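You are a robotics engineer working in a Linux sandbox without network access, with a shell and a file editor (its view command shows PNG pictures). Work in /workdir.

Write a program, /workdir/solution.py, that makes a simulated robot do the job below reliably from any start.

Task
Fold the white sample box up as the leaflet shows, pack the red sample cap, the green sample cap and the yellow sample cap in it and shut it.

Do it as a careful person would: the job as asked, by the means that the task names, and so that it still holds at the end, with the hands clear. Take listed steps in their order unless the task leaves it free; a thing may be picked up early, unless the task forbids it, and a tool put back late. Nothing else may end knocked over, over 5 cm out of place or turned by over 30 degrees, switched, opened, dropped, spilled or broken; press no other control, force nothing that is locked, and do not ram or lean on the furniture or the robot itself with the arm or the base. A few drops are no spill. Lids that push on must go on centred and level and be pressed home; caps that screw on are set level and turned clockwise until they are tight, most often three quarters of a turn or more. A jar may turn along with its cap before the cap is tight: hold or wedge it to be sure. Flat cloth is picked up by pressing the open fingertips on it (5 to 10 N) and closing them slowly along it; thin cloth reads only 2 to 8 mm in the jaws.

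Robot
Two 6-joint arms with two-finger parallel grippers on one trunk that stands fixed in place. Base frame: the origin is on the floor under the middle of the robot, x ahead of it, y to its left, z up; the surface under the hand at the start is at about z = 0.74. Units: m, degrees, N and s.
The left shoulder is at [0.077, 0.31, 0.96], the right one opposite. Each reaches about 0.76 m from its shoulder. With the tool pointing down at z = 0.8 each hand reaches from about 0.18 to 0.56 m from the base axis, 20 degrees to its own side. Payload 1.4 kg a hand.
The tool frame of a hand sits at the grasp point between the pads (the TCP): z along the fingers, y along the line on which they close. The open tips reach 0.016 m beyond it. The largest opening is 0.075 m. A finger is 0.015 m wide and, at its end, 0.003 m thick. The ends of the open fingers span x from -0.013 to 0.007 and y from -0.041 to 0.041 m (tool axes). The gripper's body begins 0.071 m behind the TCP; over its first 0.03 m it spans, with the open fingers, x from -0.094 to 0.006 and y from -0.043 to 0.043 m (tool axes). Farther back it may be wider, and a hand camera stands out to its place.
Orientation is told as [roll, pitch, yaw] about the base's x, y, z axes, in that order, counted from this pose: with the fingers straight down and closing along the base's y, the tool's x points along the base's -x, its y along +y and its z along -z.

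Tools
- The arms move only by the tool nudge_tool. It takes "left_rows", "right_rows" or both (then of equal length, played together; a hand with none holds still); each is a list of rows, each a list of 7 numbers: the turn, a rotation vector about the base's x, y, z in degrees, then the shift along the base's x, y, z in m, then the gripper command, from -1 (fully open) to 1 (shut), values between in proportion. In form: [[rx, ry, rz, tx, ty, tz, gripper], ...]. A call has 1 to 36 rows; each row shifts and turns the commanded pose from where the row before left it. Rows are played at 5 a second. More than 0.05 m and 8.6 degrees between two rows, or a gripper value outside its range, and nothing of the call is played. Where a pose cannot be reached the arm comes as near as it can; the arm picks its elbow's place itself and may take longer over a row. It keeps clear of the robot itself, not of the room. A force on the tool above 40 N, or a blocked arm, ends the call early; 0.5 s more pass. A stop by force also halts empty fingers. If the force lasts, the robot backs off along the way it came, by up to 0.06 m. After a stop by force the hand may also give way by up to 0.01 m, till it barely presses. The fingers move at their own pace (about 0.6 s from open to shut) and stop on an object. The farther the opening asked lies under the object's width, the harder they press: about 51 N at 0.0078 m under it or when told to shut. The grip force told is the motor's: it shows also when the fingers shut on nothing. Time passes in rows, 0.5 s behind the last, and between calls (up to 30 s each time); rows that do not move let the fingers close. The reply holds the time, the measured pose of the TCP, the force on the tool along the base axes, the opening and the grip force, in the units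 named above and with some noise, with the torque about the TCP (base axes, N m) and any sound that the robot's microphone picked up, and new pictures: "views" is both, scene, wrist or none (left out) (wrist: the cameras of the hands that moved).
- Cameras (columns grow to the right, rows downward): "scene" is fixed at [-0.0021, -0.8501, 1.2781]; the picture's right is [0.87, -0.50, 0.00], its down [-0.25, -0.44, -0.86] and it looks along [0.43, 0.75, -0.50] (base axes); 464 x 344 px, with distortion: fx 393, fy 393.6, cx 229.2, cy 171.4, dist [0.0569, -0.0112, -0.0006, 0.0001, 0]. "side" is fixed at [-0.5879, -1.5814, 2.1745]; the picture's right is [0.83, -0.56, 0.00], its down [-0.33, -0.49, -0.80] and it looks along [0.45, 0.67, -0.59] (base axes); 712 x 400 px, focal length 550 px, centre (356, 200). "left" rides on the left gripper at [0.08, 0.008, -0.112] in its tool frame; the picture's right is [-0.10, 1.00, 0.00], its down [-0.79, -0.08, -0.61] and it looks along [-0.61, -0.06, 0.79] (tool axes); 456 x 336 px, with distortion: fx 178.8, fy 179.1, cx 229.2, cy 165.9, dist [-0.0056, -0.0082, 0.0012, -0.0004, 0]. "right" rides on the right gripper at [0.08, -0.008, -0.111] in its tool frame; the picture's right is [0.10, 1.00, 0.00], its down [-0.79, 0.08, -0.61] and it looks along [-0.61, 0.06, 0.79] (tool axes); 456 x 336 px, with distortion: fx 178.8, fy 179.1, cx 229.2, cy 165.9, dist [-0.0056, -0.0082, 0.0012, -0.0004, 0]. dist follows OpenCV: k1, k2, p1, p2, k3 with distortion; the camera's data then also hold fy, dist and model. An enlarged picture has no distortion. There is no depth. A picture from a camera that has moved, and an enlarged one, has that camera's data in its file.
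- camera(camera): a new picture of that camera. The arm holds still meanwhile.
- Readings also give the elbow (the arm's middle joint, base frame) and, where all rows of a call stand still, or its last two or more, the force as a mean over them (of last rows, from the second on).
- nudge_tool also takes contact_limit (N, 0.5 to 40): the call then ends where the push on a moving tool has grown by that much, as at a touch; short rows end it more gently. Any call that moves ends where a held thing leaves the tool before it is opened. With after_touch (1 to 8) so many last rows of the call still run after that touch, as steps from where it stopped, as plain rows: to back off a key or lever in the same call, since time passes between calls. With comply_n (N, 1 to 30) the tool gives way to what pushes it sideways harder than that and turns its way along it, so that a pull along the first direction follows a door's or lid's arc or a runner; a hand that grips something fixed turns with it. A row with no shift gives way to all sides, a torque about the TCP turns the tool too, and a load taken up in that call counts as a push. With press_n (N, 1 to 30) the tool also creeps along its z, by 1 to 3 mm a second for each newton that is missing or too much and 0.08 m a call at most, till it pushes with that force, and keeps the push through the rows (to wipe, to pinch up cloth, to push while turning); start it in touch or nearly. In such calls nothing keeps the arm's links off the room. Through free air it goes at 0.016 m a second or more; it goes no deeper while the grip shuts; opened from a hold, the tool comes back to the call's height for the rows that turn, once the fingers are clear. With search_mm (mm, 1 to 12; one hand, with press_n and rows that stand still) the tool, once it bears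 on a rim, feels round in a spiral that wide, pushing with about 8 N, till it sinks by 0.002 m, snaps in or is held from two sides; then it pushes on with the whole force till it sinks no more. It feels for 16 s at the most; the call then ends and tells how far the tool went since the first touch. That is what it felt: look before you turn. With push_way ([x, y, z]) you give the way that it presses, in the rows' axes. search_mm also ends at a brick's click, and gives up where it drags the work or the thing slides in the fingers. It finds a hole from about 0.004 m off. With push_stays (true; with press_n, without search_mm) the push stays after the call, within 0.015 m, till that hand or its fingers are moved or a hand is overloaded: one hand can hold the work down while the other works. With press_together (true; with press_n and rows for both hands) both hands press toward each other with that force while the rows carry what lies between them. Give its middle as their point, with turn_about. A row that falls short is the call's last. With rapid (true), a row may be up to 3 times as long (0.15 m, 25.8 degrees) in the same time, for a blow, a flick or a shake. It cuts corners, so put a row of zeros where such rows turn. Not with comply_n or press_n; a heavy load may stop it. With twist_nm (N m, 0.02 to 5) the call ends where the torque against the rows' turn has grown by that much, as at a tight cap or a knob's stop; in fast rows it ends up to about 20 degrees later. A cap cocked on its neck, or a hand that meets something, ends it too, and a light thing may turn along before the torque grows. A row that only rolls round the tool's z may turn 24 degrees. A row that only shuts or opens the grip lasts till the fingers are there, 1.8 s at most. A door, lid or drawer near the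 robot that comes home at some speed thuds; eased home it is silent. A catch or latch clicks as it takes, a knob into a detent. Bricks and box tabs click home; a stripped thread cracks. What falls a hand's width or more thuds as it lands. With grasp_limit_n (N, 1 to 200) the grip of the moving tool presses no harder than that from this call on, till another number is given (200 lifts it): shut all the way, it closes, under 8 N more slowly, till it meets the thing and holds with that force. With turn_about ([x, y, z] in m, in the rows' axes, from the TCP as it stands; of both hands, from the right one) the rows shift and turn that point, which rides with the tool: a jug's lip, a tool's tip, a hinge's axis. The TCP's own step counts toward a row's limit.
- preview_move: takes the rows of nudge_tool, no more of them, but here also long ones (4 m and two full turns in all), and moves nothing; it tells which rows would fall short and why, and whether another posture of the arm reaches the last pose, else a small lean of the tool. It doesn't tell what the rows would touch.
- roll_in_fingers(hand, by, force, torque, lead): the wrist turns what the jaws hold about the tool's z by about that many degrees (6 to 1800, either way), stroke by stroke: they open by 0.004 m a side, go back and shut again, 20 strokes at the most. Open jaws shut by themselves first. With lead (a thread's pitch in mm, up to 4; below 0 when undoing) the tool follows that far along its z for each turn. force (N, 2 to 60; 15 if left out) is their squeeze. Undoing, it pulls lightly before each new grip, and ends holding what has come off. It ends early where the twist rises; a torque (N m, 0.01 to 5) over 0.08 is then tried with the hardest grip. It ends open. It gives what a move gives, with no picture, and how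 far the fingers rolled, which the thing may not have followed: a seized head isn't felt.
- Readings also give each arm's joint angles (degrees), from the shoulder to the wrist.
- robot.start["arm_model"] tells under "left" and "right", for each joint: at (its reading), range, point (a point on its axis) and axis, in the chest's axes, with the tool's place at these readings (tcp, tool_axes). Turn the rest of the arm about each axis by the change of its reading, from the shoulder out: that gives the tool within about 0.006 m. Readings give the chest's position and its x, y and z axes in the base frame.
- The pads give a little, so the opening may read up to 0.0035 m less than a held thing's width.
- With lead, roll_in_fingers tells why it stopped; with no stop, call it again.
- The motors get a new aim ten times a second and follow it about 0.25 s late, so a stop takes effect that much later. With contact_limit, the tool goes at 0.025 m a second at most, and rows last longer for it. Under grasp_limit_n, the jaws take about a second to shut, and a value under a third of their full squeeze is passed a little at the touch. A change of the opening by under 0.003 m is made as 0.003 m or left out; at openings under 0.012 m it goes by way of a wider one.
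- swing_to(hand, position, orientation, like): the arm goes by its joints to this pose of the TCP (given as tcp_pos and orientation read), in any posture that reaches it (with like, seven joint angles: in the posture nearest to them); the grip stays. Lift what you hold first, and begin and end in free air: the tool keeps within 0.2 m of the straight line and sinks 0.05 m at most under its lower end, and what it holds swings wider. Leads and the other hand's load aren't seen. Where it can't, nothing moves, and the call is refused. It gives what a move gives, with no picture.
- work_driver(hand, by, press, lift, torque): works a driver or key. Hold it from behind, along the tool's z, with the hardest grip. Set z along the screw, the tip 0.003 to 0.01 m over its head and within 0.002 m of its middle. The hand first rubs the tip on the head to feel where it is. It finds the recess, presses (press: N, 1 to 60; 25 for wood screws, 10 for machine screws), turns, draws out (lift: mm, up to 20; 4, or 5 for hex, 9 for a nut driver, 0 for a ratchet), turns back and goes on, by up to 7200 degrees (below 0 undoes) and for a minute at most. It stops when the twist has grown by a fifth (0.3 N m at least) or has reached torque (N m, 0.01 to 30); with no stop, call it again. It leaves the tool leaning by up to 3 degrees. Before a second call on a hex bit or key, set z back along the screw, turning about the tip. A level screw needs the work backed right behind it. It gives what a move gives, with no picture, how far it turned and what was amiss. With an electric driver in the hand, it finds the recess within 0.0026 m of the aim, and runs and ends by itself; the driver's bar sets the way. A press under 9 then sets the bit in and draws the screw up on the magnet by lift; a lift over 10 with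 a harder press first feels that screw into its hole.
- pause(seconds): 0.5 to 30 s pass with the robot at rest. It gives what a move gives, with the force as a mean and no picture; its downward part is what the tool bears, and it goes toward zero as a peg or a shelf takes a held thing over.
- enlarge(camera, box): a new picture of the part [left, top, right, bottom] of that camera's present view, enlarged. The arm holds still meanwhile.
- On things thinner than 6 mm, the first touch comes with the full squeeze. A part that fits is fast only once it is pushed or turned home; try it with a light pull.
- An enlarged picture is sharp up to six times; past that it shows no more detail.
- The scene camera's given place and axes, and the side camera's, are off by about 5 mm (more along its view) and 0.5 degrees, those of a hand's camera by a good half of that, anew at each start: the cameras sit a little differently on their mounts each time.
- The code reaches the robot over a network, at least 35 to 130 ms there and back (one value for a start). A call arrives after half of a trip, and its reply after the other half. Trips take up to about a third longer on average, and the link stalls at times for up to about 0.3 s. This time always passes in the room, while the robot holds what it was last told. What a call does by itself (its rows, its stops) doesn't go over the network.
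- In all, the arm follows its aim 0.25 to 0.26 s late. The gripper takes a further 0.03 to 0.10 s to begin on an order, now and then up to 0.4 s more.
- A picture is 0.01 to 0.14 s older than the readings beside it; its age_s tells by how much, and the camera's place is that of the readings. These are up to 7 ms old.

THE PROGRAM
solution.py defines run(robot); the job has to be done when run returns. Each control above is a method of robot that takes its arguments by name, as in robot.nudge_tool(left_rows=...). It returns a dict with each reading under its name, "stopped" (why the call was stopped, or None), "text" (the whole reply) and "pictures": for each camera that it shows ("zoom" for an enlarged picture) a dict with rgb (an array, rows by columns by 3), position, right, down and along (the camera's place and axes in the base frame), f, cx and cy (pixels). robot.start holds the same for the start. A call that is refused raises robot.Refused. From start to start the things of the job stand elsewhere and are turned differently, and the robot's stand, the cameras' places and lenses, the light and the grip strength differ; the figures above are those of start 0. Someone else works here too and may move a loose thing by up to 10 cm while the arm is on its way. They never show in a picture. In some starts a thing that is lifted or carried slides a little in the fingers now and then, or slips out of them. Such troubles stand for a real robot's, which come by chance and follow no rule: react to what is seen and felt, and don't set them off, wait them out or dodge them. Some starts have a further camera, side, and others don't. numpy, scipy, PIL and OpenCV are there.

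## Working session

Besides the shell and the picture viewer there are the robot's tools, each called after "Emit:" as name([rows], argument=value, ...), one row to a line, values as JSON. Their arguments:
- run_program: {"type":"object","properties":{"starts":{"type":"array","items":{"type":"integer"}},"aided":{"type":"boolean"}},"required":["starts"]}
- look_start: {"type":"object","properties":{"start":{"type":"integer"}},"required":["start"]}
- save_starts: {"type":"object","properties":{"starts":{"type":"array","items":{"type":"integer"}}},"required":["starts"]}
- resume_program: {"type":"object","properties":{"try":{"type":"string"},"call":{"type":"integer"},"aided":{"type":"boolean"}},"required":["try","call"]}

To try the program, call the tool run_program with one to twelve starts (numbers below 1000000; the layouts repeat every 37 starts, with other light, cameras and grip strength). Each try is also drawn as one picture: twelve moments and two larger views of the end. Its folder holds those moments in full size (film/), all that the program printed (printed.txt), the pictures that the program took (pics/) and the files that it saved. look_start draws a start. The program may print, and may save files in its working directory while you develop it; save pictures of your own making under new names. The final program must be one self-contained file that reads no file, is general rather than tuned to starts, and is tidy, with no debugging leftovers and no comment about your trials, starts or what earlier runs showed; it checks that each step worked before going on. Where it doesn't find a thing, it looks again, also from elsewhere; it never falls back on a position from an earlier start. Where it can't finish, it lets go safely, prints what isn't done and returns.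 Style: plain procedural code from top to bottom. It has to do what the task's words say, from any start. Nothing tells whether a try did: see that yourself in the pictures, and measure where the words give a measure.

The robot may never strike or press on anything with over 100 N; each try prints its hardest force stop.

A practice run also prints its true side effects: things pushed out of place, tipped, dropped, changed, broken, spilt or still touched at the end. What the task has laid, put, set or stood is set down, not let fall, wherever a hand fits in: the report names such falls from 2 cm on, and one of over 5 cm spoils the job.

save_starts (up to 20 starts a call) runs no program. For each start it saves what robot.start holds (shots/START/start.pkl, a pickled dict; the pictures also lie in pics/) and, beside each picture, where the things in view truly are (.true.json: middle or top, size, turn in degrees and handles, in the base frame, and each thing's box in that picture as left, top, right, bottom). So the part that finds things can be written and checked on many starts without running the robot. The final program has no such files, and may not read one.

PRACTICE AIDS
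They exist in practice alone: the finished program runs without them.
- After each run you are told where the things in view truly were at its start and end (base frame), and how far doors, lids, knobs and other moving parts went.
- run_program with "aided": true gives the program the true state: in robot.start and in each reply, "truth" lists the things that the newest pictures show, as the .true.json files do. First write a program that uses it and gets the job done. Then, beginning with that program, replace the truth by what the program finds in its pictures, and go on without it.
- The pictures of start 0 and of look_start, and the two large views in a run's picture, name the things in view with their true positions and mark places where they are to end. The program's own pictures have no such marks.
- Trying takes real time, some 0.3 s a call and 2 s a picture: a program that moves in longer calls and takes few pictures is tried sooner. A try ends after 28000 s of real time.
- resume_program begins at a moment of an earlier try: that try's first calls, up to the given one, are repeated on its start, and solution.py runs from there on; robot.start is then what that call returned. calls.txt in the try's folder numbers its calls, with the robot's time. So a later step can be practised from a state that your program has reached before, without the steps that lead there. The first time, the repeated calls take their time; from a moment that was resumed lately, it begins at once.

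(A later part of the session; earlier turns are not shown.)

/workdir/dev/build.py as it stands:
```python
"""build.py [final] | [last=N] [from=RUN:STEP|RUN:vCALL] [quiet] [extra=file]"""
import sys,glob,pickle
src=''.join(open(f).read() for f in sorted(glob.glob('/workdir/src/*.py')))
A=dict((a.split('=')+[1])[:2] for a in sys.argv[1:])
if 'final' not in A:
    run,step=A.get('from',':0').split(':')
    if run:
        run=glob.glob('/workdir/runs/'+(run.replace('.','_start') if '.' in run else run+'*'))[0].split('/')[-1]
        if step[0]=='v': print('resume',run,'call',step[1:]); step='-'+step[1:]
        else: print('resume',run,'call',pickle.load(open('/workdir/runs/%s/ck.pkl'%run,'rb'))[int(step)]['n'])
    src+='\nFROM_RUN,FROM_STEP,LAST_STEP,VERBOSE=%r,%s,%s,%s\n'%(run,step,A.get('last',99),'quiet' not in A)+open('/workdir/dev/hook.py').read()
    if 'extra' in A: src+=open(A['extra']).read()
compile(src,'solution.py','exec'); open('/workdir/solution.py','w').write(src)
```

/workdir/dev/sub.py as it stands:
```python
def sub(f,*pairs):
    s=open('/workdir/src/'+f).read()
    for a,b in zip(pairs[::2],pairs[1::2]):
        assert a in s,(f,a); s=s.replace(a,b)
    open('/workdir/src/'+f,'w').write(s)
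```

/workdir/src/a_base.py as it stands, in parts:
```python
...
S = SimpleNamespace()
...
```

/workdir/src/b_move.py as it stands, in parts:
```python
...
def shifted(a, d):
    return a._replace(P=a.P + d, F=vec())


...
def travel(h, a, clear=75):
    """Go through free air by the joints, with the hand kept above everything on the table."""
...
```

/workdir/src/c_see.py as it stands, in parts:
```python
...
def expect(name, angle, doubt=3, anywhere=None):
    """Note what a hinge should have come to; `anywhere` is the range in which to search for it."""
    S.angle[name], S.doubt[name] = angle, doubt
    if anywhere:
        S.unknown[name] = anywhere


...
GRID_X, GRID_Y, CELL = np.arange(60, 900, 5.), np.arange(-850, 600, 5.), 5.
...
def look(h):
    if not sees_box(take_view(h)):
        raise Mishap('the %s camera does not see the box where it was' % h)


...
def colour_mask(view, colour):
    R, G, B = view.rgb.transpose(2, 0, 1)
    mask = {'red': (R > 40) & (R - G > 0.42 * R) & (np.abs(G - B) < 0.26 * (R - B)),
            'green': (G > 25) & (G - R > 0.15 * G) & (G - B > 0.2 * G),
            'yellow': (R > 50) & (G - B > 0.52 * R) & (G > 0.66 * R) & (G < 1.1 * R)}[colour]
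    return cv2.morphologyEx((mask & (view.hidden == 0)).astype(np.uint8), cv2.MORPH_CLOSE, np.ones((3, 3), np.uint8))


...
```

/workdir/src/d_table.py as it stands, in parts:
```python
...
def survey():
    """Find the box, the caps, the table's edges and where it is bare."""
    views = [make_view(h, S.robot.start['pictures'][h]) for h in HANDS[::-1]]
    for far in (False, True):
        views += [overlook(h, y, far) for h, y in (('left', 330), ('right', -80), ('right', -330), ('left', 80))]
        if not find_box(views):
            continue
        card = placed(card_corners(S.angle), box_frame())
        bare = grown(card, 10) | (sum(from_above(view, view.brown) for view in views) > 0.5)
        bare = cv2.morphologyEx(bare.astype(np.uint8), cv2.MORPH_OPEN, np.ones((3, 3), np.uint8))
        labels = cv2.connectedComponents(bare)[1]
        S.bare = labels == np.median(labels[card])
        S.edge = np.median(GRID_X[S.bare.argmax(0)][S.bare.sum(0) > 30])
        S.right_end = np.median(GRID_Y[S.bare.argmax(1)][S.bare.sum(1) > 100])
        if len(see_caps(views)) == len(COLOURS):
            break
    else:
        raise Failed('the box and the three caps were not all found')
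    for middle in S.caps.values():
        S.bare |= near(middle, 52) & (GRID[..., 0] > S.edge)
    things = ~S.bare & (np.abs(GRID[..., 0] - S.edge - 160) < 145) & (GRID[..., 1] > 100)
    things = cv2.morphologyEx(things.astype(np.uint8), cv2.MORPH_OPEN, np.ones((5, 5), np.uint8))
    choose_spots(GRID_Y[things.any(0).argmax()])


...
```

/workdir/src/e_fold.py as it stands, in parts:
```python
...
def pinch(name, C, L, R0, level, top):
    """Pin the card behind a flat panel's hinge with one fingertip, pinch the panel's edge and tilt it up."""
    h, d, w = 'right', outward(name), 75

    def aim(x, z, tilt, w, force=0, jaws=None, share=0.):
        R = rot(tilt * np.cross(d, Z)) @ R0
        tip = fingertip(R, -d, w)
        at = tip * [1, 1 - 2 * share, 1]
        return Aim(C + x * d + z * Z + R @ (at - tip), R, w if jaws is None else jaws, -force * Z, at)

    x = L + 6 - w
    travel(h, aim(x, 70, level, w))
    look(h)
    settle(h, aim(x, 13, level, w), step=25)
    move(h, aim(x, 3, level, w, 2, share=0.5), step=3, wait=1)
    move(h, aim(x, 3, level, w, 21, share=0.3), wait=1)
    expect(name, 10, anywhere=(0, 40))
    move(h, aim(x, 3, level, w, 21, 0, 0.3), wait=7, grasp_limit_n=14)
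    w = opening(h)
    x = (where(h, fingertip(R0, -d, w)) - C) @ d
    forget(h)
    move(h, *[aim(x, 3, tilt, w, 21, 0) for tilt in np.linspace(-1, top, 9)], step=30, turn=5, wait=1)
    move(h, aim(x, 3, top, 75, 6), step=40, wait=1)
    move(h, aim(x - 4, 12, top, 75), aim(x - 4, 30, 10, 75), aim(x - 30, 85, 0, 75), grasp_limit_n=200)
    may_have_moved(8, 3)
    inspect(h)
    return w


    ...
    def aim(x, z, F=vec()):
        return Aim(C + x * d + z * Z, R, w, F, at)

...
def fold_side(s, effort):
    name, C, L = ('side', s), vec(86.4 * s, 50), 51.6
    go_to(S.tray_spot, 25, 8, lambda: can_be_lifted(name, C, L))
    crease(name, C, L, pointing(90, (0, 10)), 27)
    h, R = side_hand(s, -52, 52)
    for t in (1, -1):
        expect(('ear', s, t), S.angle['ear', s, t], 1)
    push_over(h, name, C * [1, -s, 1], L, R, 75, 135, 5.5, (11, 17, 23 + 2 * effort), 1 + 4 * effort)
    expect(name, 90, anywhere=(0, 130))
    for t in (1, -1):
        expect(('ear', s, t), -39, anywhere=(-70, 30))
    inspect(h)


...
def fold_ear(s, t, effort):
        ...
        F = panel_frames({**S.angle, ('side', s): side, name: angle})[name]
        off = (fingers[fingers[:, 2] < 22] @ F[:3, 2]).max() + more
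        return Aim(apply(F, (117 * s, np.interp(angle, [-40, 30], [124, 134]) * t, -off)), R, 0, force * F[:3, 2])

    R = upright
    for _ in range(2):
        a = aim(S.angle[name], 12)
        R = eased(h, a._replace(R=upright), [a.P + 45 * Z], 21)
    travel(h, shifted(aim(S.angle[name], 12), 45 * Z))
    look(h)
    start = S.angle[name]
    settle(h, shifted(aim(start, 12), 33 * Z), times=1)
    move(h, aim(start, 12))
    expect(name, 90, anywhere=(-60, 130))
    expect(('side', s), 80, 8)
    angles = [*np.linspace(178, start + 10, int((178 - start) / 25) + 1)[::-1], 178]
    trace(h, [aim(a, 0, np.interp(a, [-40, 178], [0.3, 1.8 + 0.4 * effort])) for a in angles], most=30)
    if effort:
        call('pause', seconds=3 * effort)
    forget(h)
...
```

View /workdir/pics/m.png

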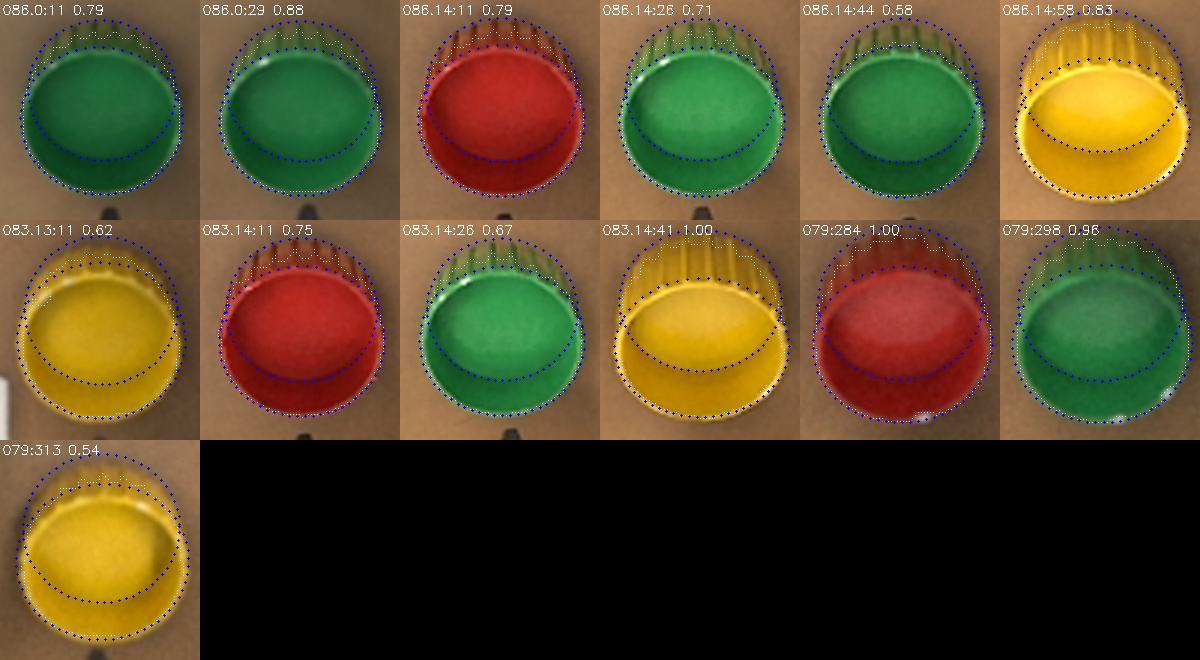

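```bash
cd /workdir; python3 - <<'E'
exec(open('dev/sub.py').read())
sub('c_see.py',"(G - B > 0.52 * R)","(G - B > 0.46 * R)")
sub('d_table.py',"""        S.edge = np.median(GRID_X[S.bare.argmax(0)][S.bare.sum(0) > 30])
""","""        front_face = np.median(GRID_X[S.bare.argmax(0)][S.bare.sum(0) > 30])
        S.edge = front_face + 10 + 0.12 * max(front_face - 190, 0)
""")
sub('e_fold.py',"aim(x - 30, 85, 0, 75)","aim(x + 50, 85, 0, 75)",
"(11, 17, 23 + 2 * effort)","(11, 19, 27 + effort)",
"""    travel(h, shifted(aim(S.angle[name], 12), 45 * Z))
    look(h)
""","""    travel(h, shifted(aim(S.angle[name], 12), 45 * Z))
    expect(name, S.angle[name], 6)
    look(h)
""")
E
cat > dev/sm.sh <<'E'
#!/bin/bash
# sm.sh RUN: one line per start: steps with more than one action, troubles, last state
for d in /workdir/runs/$1*; do echo "== $(basename $d): $(grep -E '^[0-9]+@' $d/log.txt | sed -E 's/^([0-9]+)@([0-9]+) .* x([0-9]+):.*/\1@\2x\3/' | grep -v 'x[01]$' | tr '\n' ' ')"; grep -E '^[0-9]+@' $d/log.txt | tail -1 | cut -c1-260; done
E
chmod +x dev/sm.sh; python3 dev/build.py quiet
```

```text
(no output)
```

Emit:
run_program(starts=[0,4,13,14,1,10], aided=true)

```text
start 0: the program ran to its end; ended at 594 s after 390 calls; force stops 0; side effects: none; picture: runs/087_start0/film.png
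truly, at the start (base frame, m): white sample box middle [0.533, -0.187, 0.741], turned 173.0 degrees; red sample cap middle [0.353, 0.183, 0.753], turned 56.0 degrees; white sample box inside top [0.533, -0.189, 0.743], turned 173.0 degrees; green sample cap middle [0.356, 0.006, 0.753], turned -33.0 degrees; yellow sample cap middle [0.591, 0.193, 0.753], turned -134.0 degrees; white sample box right side middle [0.422, -0.173, 0.741], turned to 0.0 degrees (shut 90.0, open 0.0); white paste jar middle [0.335, 0.465, 0.759], turned -90.0 degrees; white sample box right back ear middle [0.407, -0.289, 0.741], turned to 0.0 degrees (shut 90.0, open 0.0); purple paste jar middle [0.335, 0.295, 0.759], turned -90.0 degrees; white sample box right front ear middle [0.438, -0.056, 0.741], turned to -0.0 degrees (shut 90.0, open 0.0); white sample box back wall middle [0.518, -0.304, 0.741], turned to -0.0 degrees (shut 90.0, open 0.0); white sample box right lid wing middle [0.402, -0.405, 0.741], turned to 0.0 degrees (shut 90.0, open 0.0); white sample box front wall middle [0.549, -0.071, 0.741], turned to -0.0 degrees (shut 90.0, open 0.0); white sample box lid middle [0.504, -0.415, 0.741], turned to 0.0 degrees (shut 90.0, open 0.0); white sample box wall top middle [0.552, -0.042, 0.741], turned to -0.0 degrees (shut 90.0, open 0.0); white sample box inner wall middle [0.556, -0.014, 0.741], turned to 0.0 degrees (shut 90.0, open 0.0)
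truly, at the end (base frame, m): white sample box middle [0.397, -0.129, 0.742], turned 179.0 degrees; red sample cap middle [0.353, 0.183, 0.753], turned 56.0 degrees; white sample box inside top [0.397, -0.131, 0.743], turned 179.0 degrees; green sample cap middle [0.409, 0.118, 0.753], turned -15.0 degrees; yellow sample cap middle [0.591, 0.193, 0.753], turned -134.0 degrees; white sample box inner wall middle [0.399, 0.009, 0.783], turned to 52.8 degrees (shut 90.0, open 0.0); white sample box right lid wing middle [0.292, -0.361, 0.742], turned to 0.0 degrees (shut 90.0, open 0.0); white sample box right front ear middle [0.342, -0.04, 0.767], turned to 89.5 degrees (shut 90.0, open 0.0); white sample box wall top middle [0.399, 0.014, 0.756], turned to 38.5 degrees (shut 90.0, open 0.0); white sample box lid middle [0.394, -0.359, 0.741], turned to 0.0 degrees (shut 90.0, open 0.0); white sample box front wall middle [0.399, -0.013, 0.748], turned to 13.6 degrees (shut 90.0, open 0.0); white sample box lid flap middle [0.392, -0.466, 0.742], turned to 0.0 degrees (shut 90.0, open 0.0); white sample box right back ear middle [0.338, -0.216, 0.767], turned to 92.6 degrees (shut 90.0, open 0.0); white sample box right side middle [0.311, -0.128, 0.767], turned to 90.9 degrees (shut 90.0, open 0.0); white sample box left front ear middle [0.456, -0.041, 0.767], turned to 87.1 degrees (shut 90.0, open 0.0); white sample box back wall middle [0.396, -0.247, 0.741], turned to -0.0 degrees (shut 90.0, open 0.0)
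truly, parts that move: white sample box right side turns from 90 (shut) to 0 (open) degrees: 0 at the start, 0 to 161.1 on the way, 90.9 at the end; white sample box right back ear turns from 90 (shut) to 0 (open) degrees: 0 at the start, -78.6 to 172 on the way, 92.6 at the end; white sample box right front ear turns from 90 (shut) to 0 (open) degrees: -0 at the start, -78.6 to 172 on the way, 89.5 at the end; white sample box back wall turns from 90 (shut) to 0 (open) degrees: -0 at the start, -1.6 to 0.1 on the way, -0 at the end; white sample box right lid wing turns from 90 (shut) to 0 (open) degrees: 0 at the start, 0 to 0 on the way, 0 at the end; white sample box front wall turns from 90 (shut) to 0 (open) degrees: -0 at the start, -0.1 to 90.6 on the way, 13.6 at the end; white sample box lid turns from 90 (shut) to 0 (open) degrees: 0 at the start, -0.2 to 0.2 on the way, 0 at the end; white sample box wall top turns from 90 (shut) to 0 (open) degrees: -0 at the start, -0.1 to 98.4 on the way, 38.5 at the end
#304 Trouble before the tabs are locked: not all folds are seen
#322 Trouble before the tray stands by the caps: the front wall is not in the jaws
#342 Trouble before the tray stands by the caps: the left hand is held up
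#360 Trouble before the tray stands by the caps: the front wall is not in the jaws
#374 Trouble before the tray stands by the caps: the left camera does not see the box where it was
14@316 x4
#386 The job is not finished: could not see to it that the tray stands by the caps
calls 390 clock 593.6

start 4: the program ran to its end; ended at 721 s after 439 calls; force stops 0; side effects: none; picture: runs/087_start4/film.png
truly, at the start (base frame, m): white sample box middle [0.506, -0.145, 0.741], turned 178.0 degrees; red sample cap middle [0.403, 0.203, 0.753], turned 28.0 degrees; white sample box inside top [0.506, -0.147, 0.743], turned 178.0 degrees; green sample cap middle [0.742, 0.218, 0.753], turned -159.0 degrees; yellow sample cap middle [0.594, 0.281, 0.753], turned 117.0 degrees; white sample box right side middle [0.394, -0.142, 0.741], turned to 0.0 degrees (shut 90.0, open 0.0); white sample box right front ear middle [0.398, -0.025, 0.741], turned to -0.0 degrees (shut 90.0, open 0.0); purple paste jar middle [0.385, 0.395, 0.759], turned -90.0 degrees; white sample box right back ear middle [0.391, -0.259, 0.741], turned to 0.0 degrees (shut 90.0, open 0.0); white paste jar middle [0.385, 0.565, 0.759], turned -90.0 degrees; white sample box front wall middle [0.51, -0.028, 0.741], turned to -0.0 degrees (shut 90.0, open 0.0); white sample box wall top middle [0.51, 0.001, 0.741], turned to -0.0 degrees (shut 90.0, open 0.0); white sample box inner wall middle [0.511, 0.029, 0.741], turned to 0.0 degrees (shut 90.0, open 0.0); white sample box back wall middle [0.503, -0.263, 0.741], turned to -0.0 degrees (shut 90.0, open 0.0); white sample box right lid wing middle [0.398, -0.375, 0.741], turned to 0.0 degrees (shut 90.0, open 0.0);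 white sample box left side middle [0.619, -0.148, 0.741], turned to 0.0 degrees (shut 90.0, open 0.0)
truly, at the end (base frame, m): white sample box middle [0.401, -0.143, 0.742], turned 180.0 degrees; red sample cap middle [0.403, 0.203, 0.753], turned 28.0 degrees; white sample box inside top [0.401, -0.144, 0.743], turned 180.0 degrees; green sample cap middle [0.742, 0.218, 0.753], turned -159.0 degrees; yellow sample cap middle [0.594, 0.281, 0.753], turned 117.0 degrees; white sample box inner wall middle [0.401, 0.005, 0.801], turned to 9.8 degrees (shut 90.0, open 0.0); white sample box right front ear middle [0.344, -0.056, 0.767], turned to 93.7 degrees (shut 90.0, open 0.0); white sample box right lid wing middle [0.298, -0.375, 0.742], turned to 0.0 degrees (shut 90.0, open 0.0); white sample box wall top middle [0.401, -0.01, 0.777], turned to 8.9 degrees (shut 90.0, open 0.0); white sample box front wall middle [0.401, -0.031, 0.758], turned to 40.3 degrees (shut 90.0, open 0.0); white sample box lid middle [0.4, -0.372, 0.742], turned to -0.0 degrees (shut 90.0, open 0.0); white sample box right side middle [0.315, -0.142, 0.767], turned to 90.9 degrees (shut 90.0, open 0.0); white sample box right back ear middle [0.343, -0.229, 0.767], turned to 92.9 degrees (shut 90.0, open 0.0); white sample box lid flap middle [0.4, -0.479, 0.742], turned to 0.0 degrees (shut 90.0, open 0.0); white sample box left front ear middle [0.458, -0.056, 0.766], turned to 92.5 degrees (shut 90.0, open 0.0); white sample box back wall middle [0.401, -0.26, 0.742], turned to 0.0 degrees (shut 90.0, open 0.0)
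truly, parts that move: white sample box right side turns from 90 (shut) to 0 (open) degrees: 0 at the start, 0 to 160.7 on the way, 90.9 at the end; white sample box right front ear turns from 90 (shut) to 0 (open) degrees: -0 at the start, -77.3 to 172 on the way, 93.7 at the end; white sample box right back ear turns from 90 (shut) to 0 (open) degrees: 0 at the start, -77.3 to 172 on the way, 92.9 at the end; white sample box front wall turns from 90 (shut) to 0 (open) degrees: -0 at the start, -0.1 to 85.4 on the way, 40.3 at the end; white sample box wall top turns from 90 (shut) to 0 (open) degrees: -0 at the start, -0 to 22.9 on the way, 8.9 at the end; white sample box inner wall turns from 90 (shut) to 0 (open) degrees: 0 at the start, -0.5 to 26.8 on the way, 9.8 at the end; white sample box back wall turns from 90 (shut) to 0 (open) degrees: -0 at the start, -6.3 to -0 on the way, 0 at the end; white sample box right lid wing turns from 90 (shut) to 0 (open) degrees: 0 at the start, 0 to 0.1 on the way, 0 at the end
#88 Trouble before a side is up: not all folds are seen
#114 Trouble before a side is up: not all folds are seen
4@73 x3
#193 Trouble before a back ear is in: the right hand is held up
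5@177 x2
#270 Trouble before the inner wall is off the table: not all folds are seen
7@257 x2
#363 Trouble before the tabs are locked: the left camera does not see the box where it was
#383 Trouble before the tabs are locked: the left camera does not see the box where it was
#403 Trouble before the tabs are locked: the left camera does not see the box where it was
#423 Trouble before the tabs are locked: the left camera does not see the box where it was
13@361 x4
#435 The job is not finished: could not see to it that the tabs are locked
calls 439 clock 721.1

start 13: the program ran to its end; ended at 581 s after 381 calls; force stops 0; side effects: none; picture: runs/087_start13/film.png
truly, at the start (base frame, m): white sample box middle [0.402, -0.093, 0.741], turned 143.0 degrees; red sample cap middle [0.258, 0.242, 0.753], turned -114.0 degrees; white sample box inside top [0.401, -0.095, 0.743], turned 143.0 degrees; green sample cap middle [0.485, 0.19, 0.753], turned 106.0 degrees; yellow sample cap middle [0.389, 0.146, 0.753], turned -97.0 degrees; white sample box back wall middle [0.332, -0.187, 0.741], turned to -0.0 degrees (shut 90.0, open 0.0); white sample box right back ear middle [0.243, -0.12, 0.741], turned to 0.0 degrees (shut 90.0, open 0.0); white sample box right side middle [0.312, -0.026, 0.741], turned to 0.0 degrees (shut 90.0, open 0.0); purple paste jar middle [0.235, 0.345, 0.759], turned -90.0 degrees; white sample box right front ear middle [0.383, 0.068, 0.741], turned to -0.0 degrees (shut 90.0, open 0.0); white sample box lid middle [0.265, -0.277, 0.741], turned to 0.0 degrees (shut 90.0, open 0.0); white sample box right lid wing middle [0.181, -0.219, 0.741], turned to 0.0 degrees (shut 90.0, open 0.0); white sample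 box left back ear middle [0.422, -0.254, 0.741], turned to 0.0 degrees (shut 90.0, open 0.0); white sample box left side middle [0.492, -0.161, 0.741], turned to 0.0 degrees (shut 90.0, open 0.0); white sample box front wall middle [0.473, 0.0, 0.741], turned to -0.0 degrees (shut 90.0, open 0.0); white sample box left lid wing middle [0.345, -0.341, 0.741], turned to 0.0 degrees (shut 90.0, open 0.0)
truly, at the end (base frame, m): white sample box middle [0.414, -0.039, 0.742], turned -179.0 degrees; red sample cap middle [0.258, 0.242, 0.753], turned -114.0 degrees; white sample box inside top [0.414, -0.041, 0.743], turned -179.0 degrees; green sample cap middle [0.485, 0.19, 0.753], turned 106.0 degrees; yellow sample cap middle [0.389, 0.146, 0.753], turned -97.0 degrees; purple paste jar middle [0.235, 0.345, 0.759], turned -90.0 degrees; white sample box right lid wing middle [0.318, -0.274, 0.742], turned to 0.0 degrees (shut 90.0, open 0.0); white sample box lid flap middle [0.422, -0.376, 0.742], turned to 0.0 degrees (shut 90.0, open 0.0); white sample box wall top middle [0.412, 0.049, 0.793], turned to 80.8 degrees (shut 90.0, open 0.0); white sample box lid middle [0.419, -0.268, 0.742], turned to -0.1 degrees (shut 90.0, open 0.0); white sample box front wall middle [0.412, 0.053, 0.767], turned to 89.5 degrees (shut 90.0, open 0.0); white sample box inner wall middle [0.412, 0.046, 0.768], turned to 98.3 degrees (shut 90.0, open 0.0); white paste jar middle [0.235, 0.515, 0.759], turned -90.0 degrees; teal box middle [0.42, 0.43, 0.767], turned -90.0 degrees; white sample box left front ear middle [0.469, 0.051, 0.767], turned to 89.6 degrees (shut 90.0, open 0.0); white sample box right side middle [0.328, -0.041, 0.767], turned to 91.0 degrees (shut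 90.0, open 0.0)
truly, parts that move: white sample box back wall turns from 90 (shut) to 0 (open) degrees: -0 at the start, -2.2 to 0.1 on the way, 0.1 at the end; white sample box right back ear turns from 90 (shut) to 0 (open) degrees: 0 at the start, -78 to 172 on the way, 93.7 at the end; white sample box right side turns from 90 (shut) to 0 (open) degrees: 0 at the start, 0 to 160.9 on the way, 91 at the end; white sample box right front ear turns from 90 (shut) to 0 (open) degrees: -0 at the start, -78 to 172 on the way, 89.6 at the end; white sample box lid turns from 90 (shut) to 0 (open) degrees: 0 at the start, -0.1 to 0 on the way, -0.1 at the end; white sample box right lid wing turns from 90 (shut) to 0 (open) degrees: 0 at the start, 0 to 0 on the way, 0 at the end; white sample box left back ear turns from 90 (shut) to 0 (open) degrees: 0 at the start, -76.8 to 162.9 on the way, 87.1 at the end; white sample box left side turns from 90 (shut) to 0 (open) degrees: 0 at the start, 0 to 160.6 on the way, 89.9 at the end
#321 Trouble before the red cap is packed: an arm cannot get to where it is wanted
#330 Trouble before the red cap is packed: an arm cannot get to where it is wanted
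#342 Trouble before the red cap is packed: an arm cannot get to where it is wanted
#351 Trouble before the red cap is packed: an arm cannot get to where it is wanted
#360 Trouble before the red cap is packed: an arm cannot get to where it is wanted
#368 Trouble before the red cap is packed: an arm cannot get to where it is wanted
#376 Trouble before the red cap is packed: an arm cannot get to where it is wanted
#376 The job is not finished: could not see to it that the red cap is packed
calls 381 clock 580.8

start 14: the program ran to its end; ended at 744 s after 448 calls; force stops 0; side effects: none; picture: runs/087_start14/film.png
truly, at the start (base frame, m): white sample box middle [0.401, -0.302, 0.741], turned 148.0 degrees; red sample cap middle [0.294, 0.035, 0.753], turned 8.0 degrees; white sample box inside top [0.4, -0.304, 0.743], turned 148.0 degrees; green sample cap middle [0.428, 0.095, 0.753], turned -134.0 degrees; yellow sample cap middle [0.552, 0.028, 0.753], turned -62.0 degrees; white paste jar middle [0.285, 0.365, 0.759], turned -90.0 degrees; white sample box right side middle [0.306, -0.244, 0.741], turned to 0.0 degrees (shut 90.0, open 0.0); white sample box right back ear middle [0.245, -0.343, 0.741], turned to 0.0 degrees (shut 90.0, open 0.0); white sample box back wall middle [0.34, -0.402, 0.741], turned to -0.0 degrees (shut 90.0, open 0.0); purple paste jar middle [0.285, 0.195, 0.759], turned -90.0 degrees; white sample box right front ear middle [0.367, -0.144, 0.741], turned to -0.0 degrees (shut 90.0, open 0.0); teal box middle [0.47, 0.28, 0.767], turned -90.0 degrees; white sample box front wall middle [0.463, -0.202, 0.741], turned to -0.0 degrees (shut 90.0, open 0.0); white sample box right lid wing middle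 [0.193, -0.447, 0.741], turned to 0.0 degrees (shut 90.0, open 0.0); white sample box wall top middle [0.478, -0.178, 0.741], turned to -0.0 degrees (shut 90.0, open 0.0); white sample box lid middle [0.281, -0.498, 0.741], turned to 0.0 degrees (shut 90.0, open 0.0)
truly, at the end (base frame, m): white sample box middle [0.415, -0.188, 0.742], turned 177.0 degrees; red sample cap middle [0.296, 0.118, 0.753], turned 29.0 degrees; white sample box inside top [0.415, -0.19, 0.743], turned 177.0 degrees; green sample cap middle [0.43, 0.118, 0.753], turned -171.0 degrees; yellow sample cap middle [0.512, 0.123, 0.753], turned -145.0 degrees; white sample box inner wall middle [0.422, -0.041, 0.802], turned to 12.8 degrees (shut 90.0, open 0.0); white sample box right lid wing middle [0.302, -0.416, 0.742], turned to 0.0 degrees (shut 90.0, open 0.0); white sample box right back ear middle [0.353, -0.272, 0.767], turned to 92.8 degrees (shut 90.0, open 0.0); white sample box right front ear middle [0.362, -0.099, 0.767], turned to 93.5 degrees (shut 90.0, open 0.0); white sample box wall top middle [0.421, -0.057, 0.779], turned to 1.4 degrees (shut 90.0, open 0.0); white sample box lid middle [0.404, -0.417, 0.742], turned to -0.0 degrees (shut 90.0, open 0.0); white sample box front wall middle [0.42, -0.078, 0.759], turned to 42.8 degrees (shut 90.0, open 0.0); white sample box back wall middle [0.409, -0.305, 0.742], turned to 0.0 degrees (shut 90.0, open 0.0); white sample box right side middle [0.329, -0.184, 0.767], turned to 91.0 degrees (shut 90.0, open 0.0); purple paste jar middle [0.285, 0.195, 0.759], turned -90.0 degrees; white sample box left back ear middle [0.468, -0.281, 0.766], turned to 86.6 degrees (shut 90.0, open 0.0)
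truly, parts that move: white sample box right side turns from 90 (shut) to 0 (open) degrees: 0 at the start, 0 to 160.9 on the way, 91 at the end; white sample box right back ear turns from 90 (shut) to 0 (open) degrees: 0 at the start, -77.7 to 172 on the way, 92.8 at the end; white sample box back wall turns from 90 (shut) to 0 (open) degrees: -0 at the start, -0 to 0.1 on the way, 0 at the end; white sample box right front ear turns from 90 (shut) to 0 (open) degrees: -0 at the start, -77.8 to 172 on the way, 93.5 at the end; white sample box front wall turns from 90 (shut) to 0 (open) degrees: -0 at the start, -0.1 to 90.6 on the way, 42.8 at the end; white sample box right lid wing turns from 90 (shut) to 0 (open) degrees: 0 at the start, 0 to 0 on the way, 0 at the end; white sample box wall top turns from 90 (shut) to 0 (open) degrees: -0 at the start, -0.1 to 10.4 on the way, 1.4 at the end; white sample box lid turns from 90 (shut) to 0 (open) degrees: 0 at the start, -0.1 to 0 on the way, -0 at the end
1@8 x3
#68 Trouble before the card lies where it is folded: the right camera does not see the box where it was
2@52 x2
#169 Trouble before a side is up: the left camera does not see the box where it was
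4@143 x2
#290 Trouble before the inner wall is off the table: a panel does not come up
7@244 x2
#372 Trouble before the tabs are locked: the left camera does not see the box where it was
#392 Trouble before the tabs are locked: the left camera does not see the box where it was
#412 Trouble before the tabs are locked: the left camera does not see the box where it was
#432 Trouble before the tabs are locked: the left camera does not see the box where it was
13@370 x4
#444 The job is not finished: could not see to it that the tabs are locked
calls 448 clock 743.6

start 1: the program ran to its end; ended at 987 s after 597 calls; force stops 0; side effects: none; picture: runs/087_start1/film.png
truly, at the start (base frame, m): white sample box middle [0.505, -0.209, 0.741], turned 160.0 degrees; red sample cap middle [0.322, -0.041, 0.753], turned 19.0 degrees; white sample box inside top [0.505, -0.21, 0.743], turned 160.0 degrees; green sample cap middle [0.33, 0.138, 0.753], turned -114.0 degrees; yellow sample cap middle [0.649, 0.199, 0.753], turned 85.0 degrees; white sample box right side middle [0.4, -0.17, 0.741], turned to 0.0 degrees (shut 90.0, open 0.0); white sample box right back ear middle [0.36, -0.28, 0.741], turned to 0.0 degrees (shut 90.0, open 0.0); white sample box right front ear middle [0.44, -0.06, 0.741], turned to -0.0 degrees (shut 90.0, open 0.0); white sample box back wall middle [0.465, -0.319, 0.741], turned to -0.0 degrees (shut 90.0, open 0.0); white sample box front wall middle [0.545, -0.098, 0.741], turned to -0.0 degrees (shut 90.0, open 0.0); white sample box wall top middle [0.555, -0.071, 0.741], turned to -0.0 degrees (shut 90.0, open 0.0); white sample box right lid wing middle [0.33, -0.392, 0.741], turned to 0.0 degrees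 (shut 90.0, open 0.0); white sample box inner wall middle [0.565, -0.044, 0.741], turned to 0.0 degrees (shut 90.0, open 0.0); purple paste jar middle [0.335, 0.295, 0.759], turned -90.0 degrees; white sample box left side middle [0.611, -0.247, 0.741], turned to 0.0 degrees (shut 90.0, open 0.0); white sample box lid middle [0.427, -0.424, 0.741], turned to 0.0 degrees (shut 90.0, open 0.0)
truly, at the end (base frame, m): white sample box middle [0.39, 0.052, 0.741], turned 179.0 degrees; red sample cap middle [0.388, 0.006, 0.756], turned 152.0 degrees; white sample box inside top [0.39, 0.051, 0.743], turned 179.0 degrees; green sample cap middle [0.427, 0.07, 0.756], turned -146.0 degrees; yellow sample cap middle [0.353, 0.072, 0.756], turned 127.0 degrees; white sample box lid middle [0.389, 0.045, 0.798], turned to 89.1 degrees (shut 90.0, open 0.0); white sample box wall top middle [0.392, 0.141, 0.793], turned to 82.3 degrees (shut 90.0, open 0.0); white sample box lid flap middle [0.392, 0.132, 0.782], turned to 89.7 degrees (shut 90.0, open 0.0); white sample box inner wall middle [0.392, 0.137, 0.768], turned to 96.9 degrees (shut 90.0, open 0.0); white sample box front wall middle [0.392, 0.144, 0.767], turned to 89.5 degrees (shut 90.0, open 0.0); white sample box right front ear middle [0.335, 0.142, 0.767], turned to 89.6 degrees (shut 90.0, open 0.0); white sample box right lid wing middle [0.309, 0.051, 0.778], turned to 95.5 degrees (shut 90.0, open 0.0); white sample box left front ear middle [0.449, 0.139, 0.767], turned to 89.6 degrees (shut 90.0, open 0.0); white sample box left lid wing middle [0.468, 0.048, 0.779], turned to 100.0 degrees (shut 90.0, open 0.0); white sample box back wall middle [0.387, -0.04, 0.767], turned to 87.3 degrees (shut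 90.0, open 0.0); white sample box right side middle [0.304, 0.054, 0.767], turned to 90.9 degrees (shut 90.0, open 0.0)
truly, parts that move: white sample box right side turns from 90 (shut) to 0 (open) degrees: 0 at the start, 0 to 161 on the way, 90.9 at the end; white sample box right back ear turns from 90 (shut) to 0 (open) degrees: 0 at the start, -78.3 to 172 on the way, 89.5 at the end; white sample box right front ear turns from 90 (shut) to 0 (open) degrees: -0 at the start, -78.4 to 172 on the way, 89.6 at the end; white sample box back wall turns from 90 (shut) to 0 (open) degrees: -0 at the start, -3.5 to 90.6 on the way, 87.3 at the end; white sample box front wall turns from 90 (shut) to 0 (open) degrees: -0 at the start, -0.1 to 90.7 on the way, 89.5 at the end; white sample box wall top turns from 90 (shut) to 0 (open) degrees: -0 at the start, -0.1 to 98.1 on the way, 82.3 at the end; white sample box right lid wing turns from 90 (shut) to 0 (open) degrees: 0 at the start, 0 to 172 on the way, 95.5 at the end; white sample box inner wall turns from 90 (shut) to 0 (open) degrees: 0 at the start, -0.9 to 110.4 on the way, 96.9 at the end
#47 Trouble before the card lies where it is folded: the right camera does not see the box where it was
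2@31 x2
17@394 x2
#476 Trouble before a wing is up: stopped in row 10 (right hand): the arm was blocked (hand on something outside); the commanded pose i
19@455 x2
The box is folded, packed and shut.
calls 597 clock 986.7

start 10: the program ran to its end; ended at 457 s after 286 calls; force stops 0; side effects: none; picture: runs/087_start10/film.png
truly, at the start (base frame, m): white sample box middle [0.423, -0.248, 0.741], turned 152.0 degrees; red sample cap middle [0.329, 0.058, 0.753], turned 109.0 degrees; white sample box inside top [0.422, -0.249, 0.743], turned 152.0 degrees; green sample cap middle [0.379, 0.154, 0.753], turned 171.0 degrees; yellow sample cap middle [0.273, 0.165, 0.753], turned -21.0 degrees; white sample box right side middle [0.324, -0.195, 0.741], turned to 0.0 degrees (shut 90.0, open 0.0); white sample box right back ear middle [0.269, -0.298, 0.741], turned to 0.0 degrees (shut 90.0, open 0.0); white sample box right front ear middle [0.38, -0.091, 0.741], turned to -0.0 degrees (shut 90.0, open 0.0); purple paste jar middle [0.285, 0.245, 0.759], turned -90.0 degrees; white sample box back wall middle [0.368, -0.351, 0.741], turned to -0.0 degrees (shut 90.0, open 0.0); white sample box front wall middle [0.479, -0.144, 0.741], turned to -0.0 degrees (shut 90.0, open 0.0); white sample box wall top middle [0.492, -0.119, 0.741], turned to -0.0 degrees (shut 90.0, open 0.0); white sample box right lid wing middle [0.223, -0.405, 0.741], turned to 0.0 degrees (shut 90.0, open 0.0); white sample box inner wall middle [0.506, -0.094, 0.741], turned to 0.0 degrees (shut 90.0, open 0.0); white sample box left side middle [0.522, -0.301, 0.741], turned to 0.0 degrees (shut 90.0, open 0.0); white sample box lid middle [0.315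, -0.45, 0.741], turned to 0.0 degrees (shut 90.0, open 0.0)
truly, at the end (base frame, m): white sample box middle [0.399, -0.187, 0.742], turned 179.0 degrees; red sample cap middle [0.457, 0.117, 0.753], turned 126.0 degrees; white sample box inside top [0.399, -0.189, 0.743], turned 179.0 degrees; green sample cap middle [0.379, 0.154, 0.753], turned 171.0 degrees; yellow sample cap middle [0.273, 0.165, 0.753], turned -21.0 degrees; white sample box left front ear middle [0.459, -0.1, 0.769], turned to 89.2 degrees (shut 90.0, open 0.0); white sample box left back ear middle [0.457, -0.279, 0.768], turned to 86.0 degrees (shut 90.0, open 0.0); white sample box right back ear middle [0.34, -0.273, 0.767], turned to 93.7 degrees (shut 90.0, open 0.0); white sample box left side middle [0.487, -0.189, 0.767], turned to 87.0 degrees (shut 90.0, open 0.0); white sample box right side middle [0.313, -0.186, 0.767], turned to 90.5 degrees (shut 90.0, open 0.0); white sample box back wall middle [0.397, -0.305, 0.742], turned to 0.0 degrees (shut 90.0, open 0.0); white sample box right front ear middle [0.343, -0.1, 0.767], turned to 93.5 degrees (shut 90.0, open 0.0); white sample box front wall middle [0.401, -0.07, 0.742], turned to 0.0 degrees (shut 90.0, open 0.0); white sample box wall top middle [0.401, -0.041, 0.742], turned to 0.1 degrees (shut 90.0, open 0.0); white sample box inner wall middle [0.402, -0.014, 0.748], turned to 13.8 degrees (shut 90.0, open 0.0); white sample box lid middle [0.396, -0.417, 0.742], turned to -0.0 degrees (shut 90.0, open 0.0)
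truly, parts that move: white sample box right side turns from 90 (shut) to 0 (open) degrees: 0 at the start, 0 to 160.8 on the way, 90.5 at the end; white sample box right back ear turns from 90 (shut) to 0 (open) degrees: 0 at the start, -77.3 to 172 on the way, 93.7 at the end; white sample box right front ear turns from 90 (shut) to 0 (open) degrees: -0 at the start, -77.3 to 172 on the way, 93.5 at the end; white sample box back wall turns from 90 (shut) to 0 (open) degrees: -0 at the start, -0 to -0 on the way, 0 at the end; white sample box front wall turns from 90 (shut) to 0 (open) degrees: -0 at the start, -0.1 to 0.1 on the way, 0 at the end; white sample box wall top turns from 90 (shut) to 0 (open) degrees: -0 at the start, -0 to 8.1 on the way, 0.1 at the end; white sample box right lid wing turns from 90 (shut) to 0 (open) degrees: 0 at the start, 0 to 0 on the way, 0 at the end; white sample box inner wall turns from 90 (shut) to 0 (open) degrees: 0 at the start, -0.5 to 38.1 on the way, 13.8 at the end
11@266 x4
#282 The job is not finished: could not see to it that a side is upright
calls 286 clock 456.7
```

```bash
cd /workdir; ls; wc -l src/*.py; ls dev; ls -d */ | head -50
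```

```text
dev
pics
runs
shots
solution.py
src
start0
  181 src/a_base.py
  247 src/b_move.py
  454 src/c_see.py
  322 src/d_table.py
  287 src/e_fold.py
  146 src/f_lid.py
   87 src/z_run.py
 1724 total
L.py
base.py
body.pkl
build.py
chk.py
cm.py
dry.py
e1.py
e10.py
e11.py
e12.py
e13.py
e14.py
e15.py
e2.py
e3.py
e4.py
e5.py
e6.py
e7.py
e8.py
e9.py
fit11.pkl
fit2.pkl
fit7.pkl
fitkp.py
geo.py
hook.py
kin.py
lay.py
lg.sh
lib.py
mont.py
offs.py
ops.py
ov.py
sm.sh
sub.py
t1.py
t2.py
t3.py
t4.py
t5.py
t6.py
t7.py
t8.py
top.npy
v0.py
v1.py
v2.py
v3.py
v4.py
v5.py
vis.py
x1.py
x2.py
x3.py
dev/
pics/
runs/
shots/
src/
start0/
```

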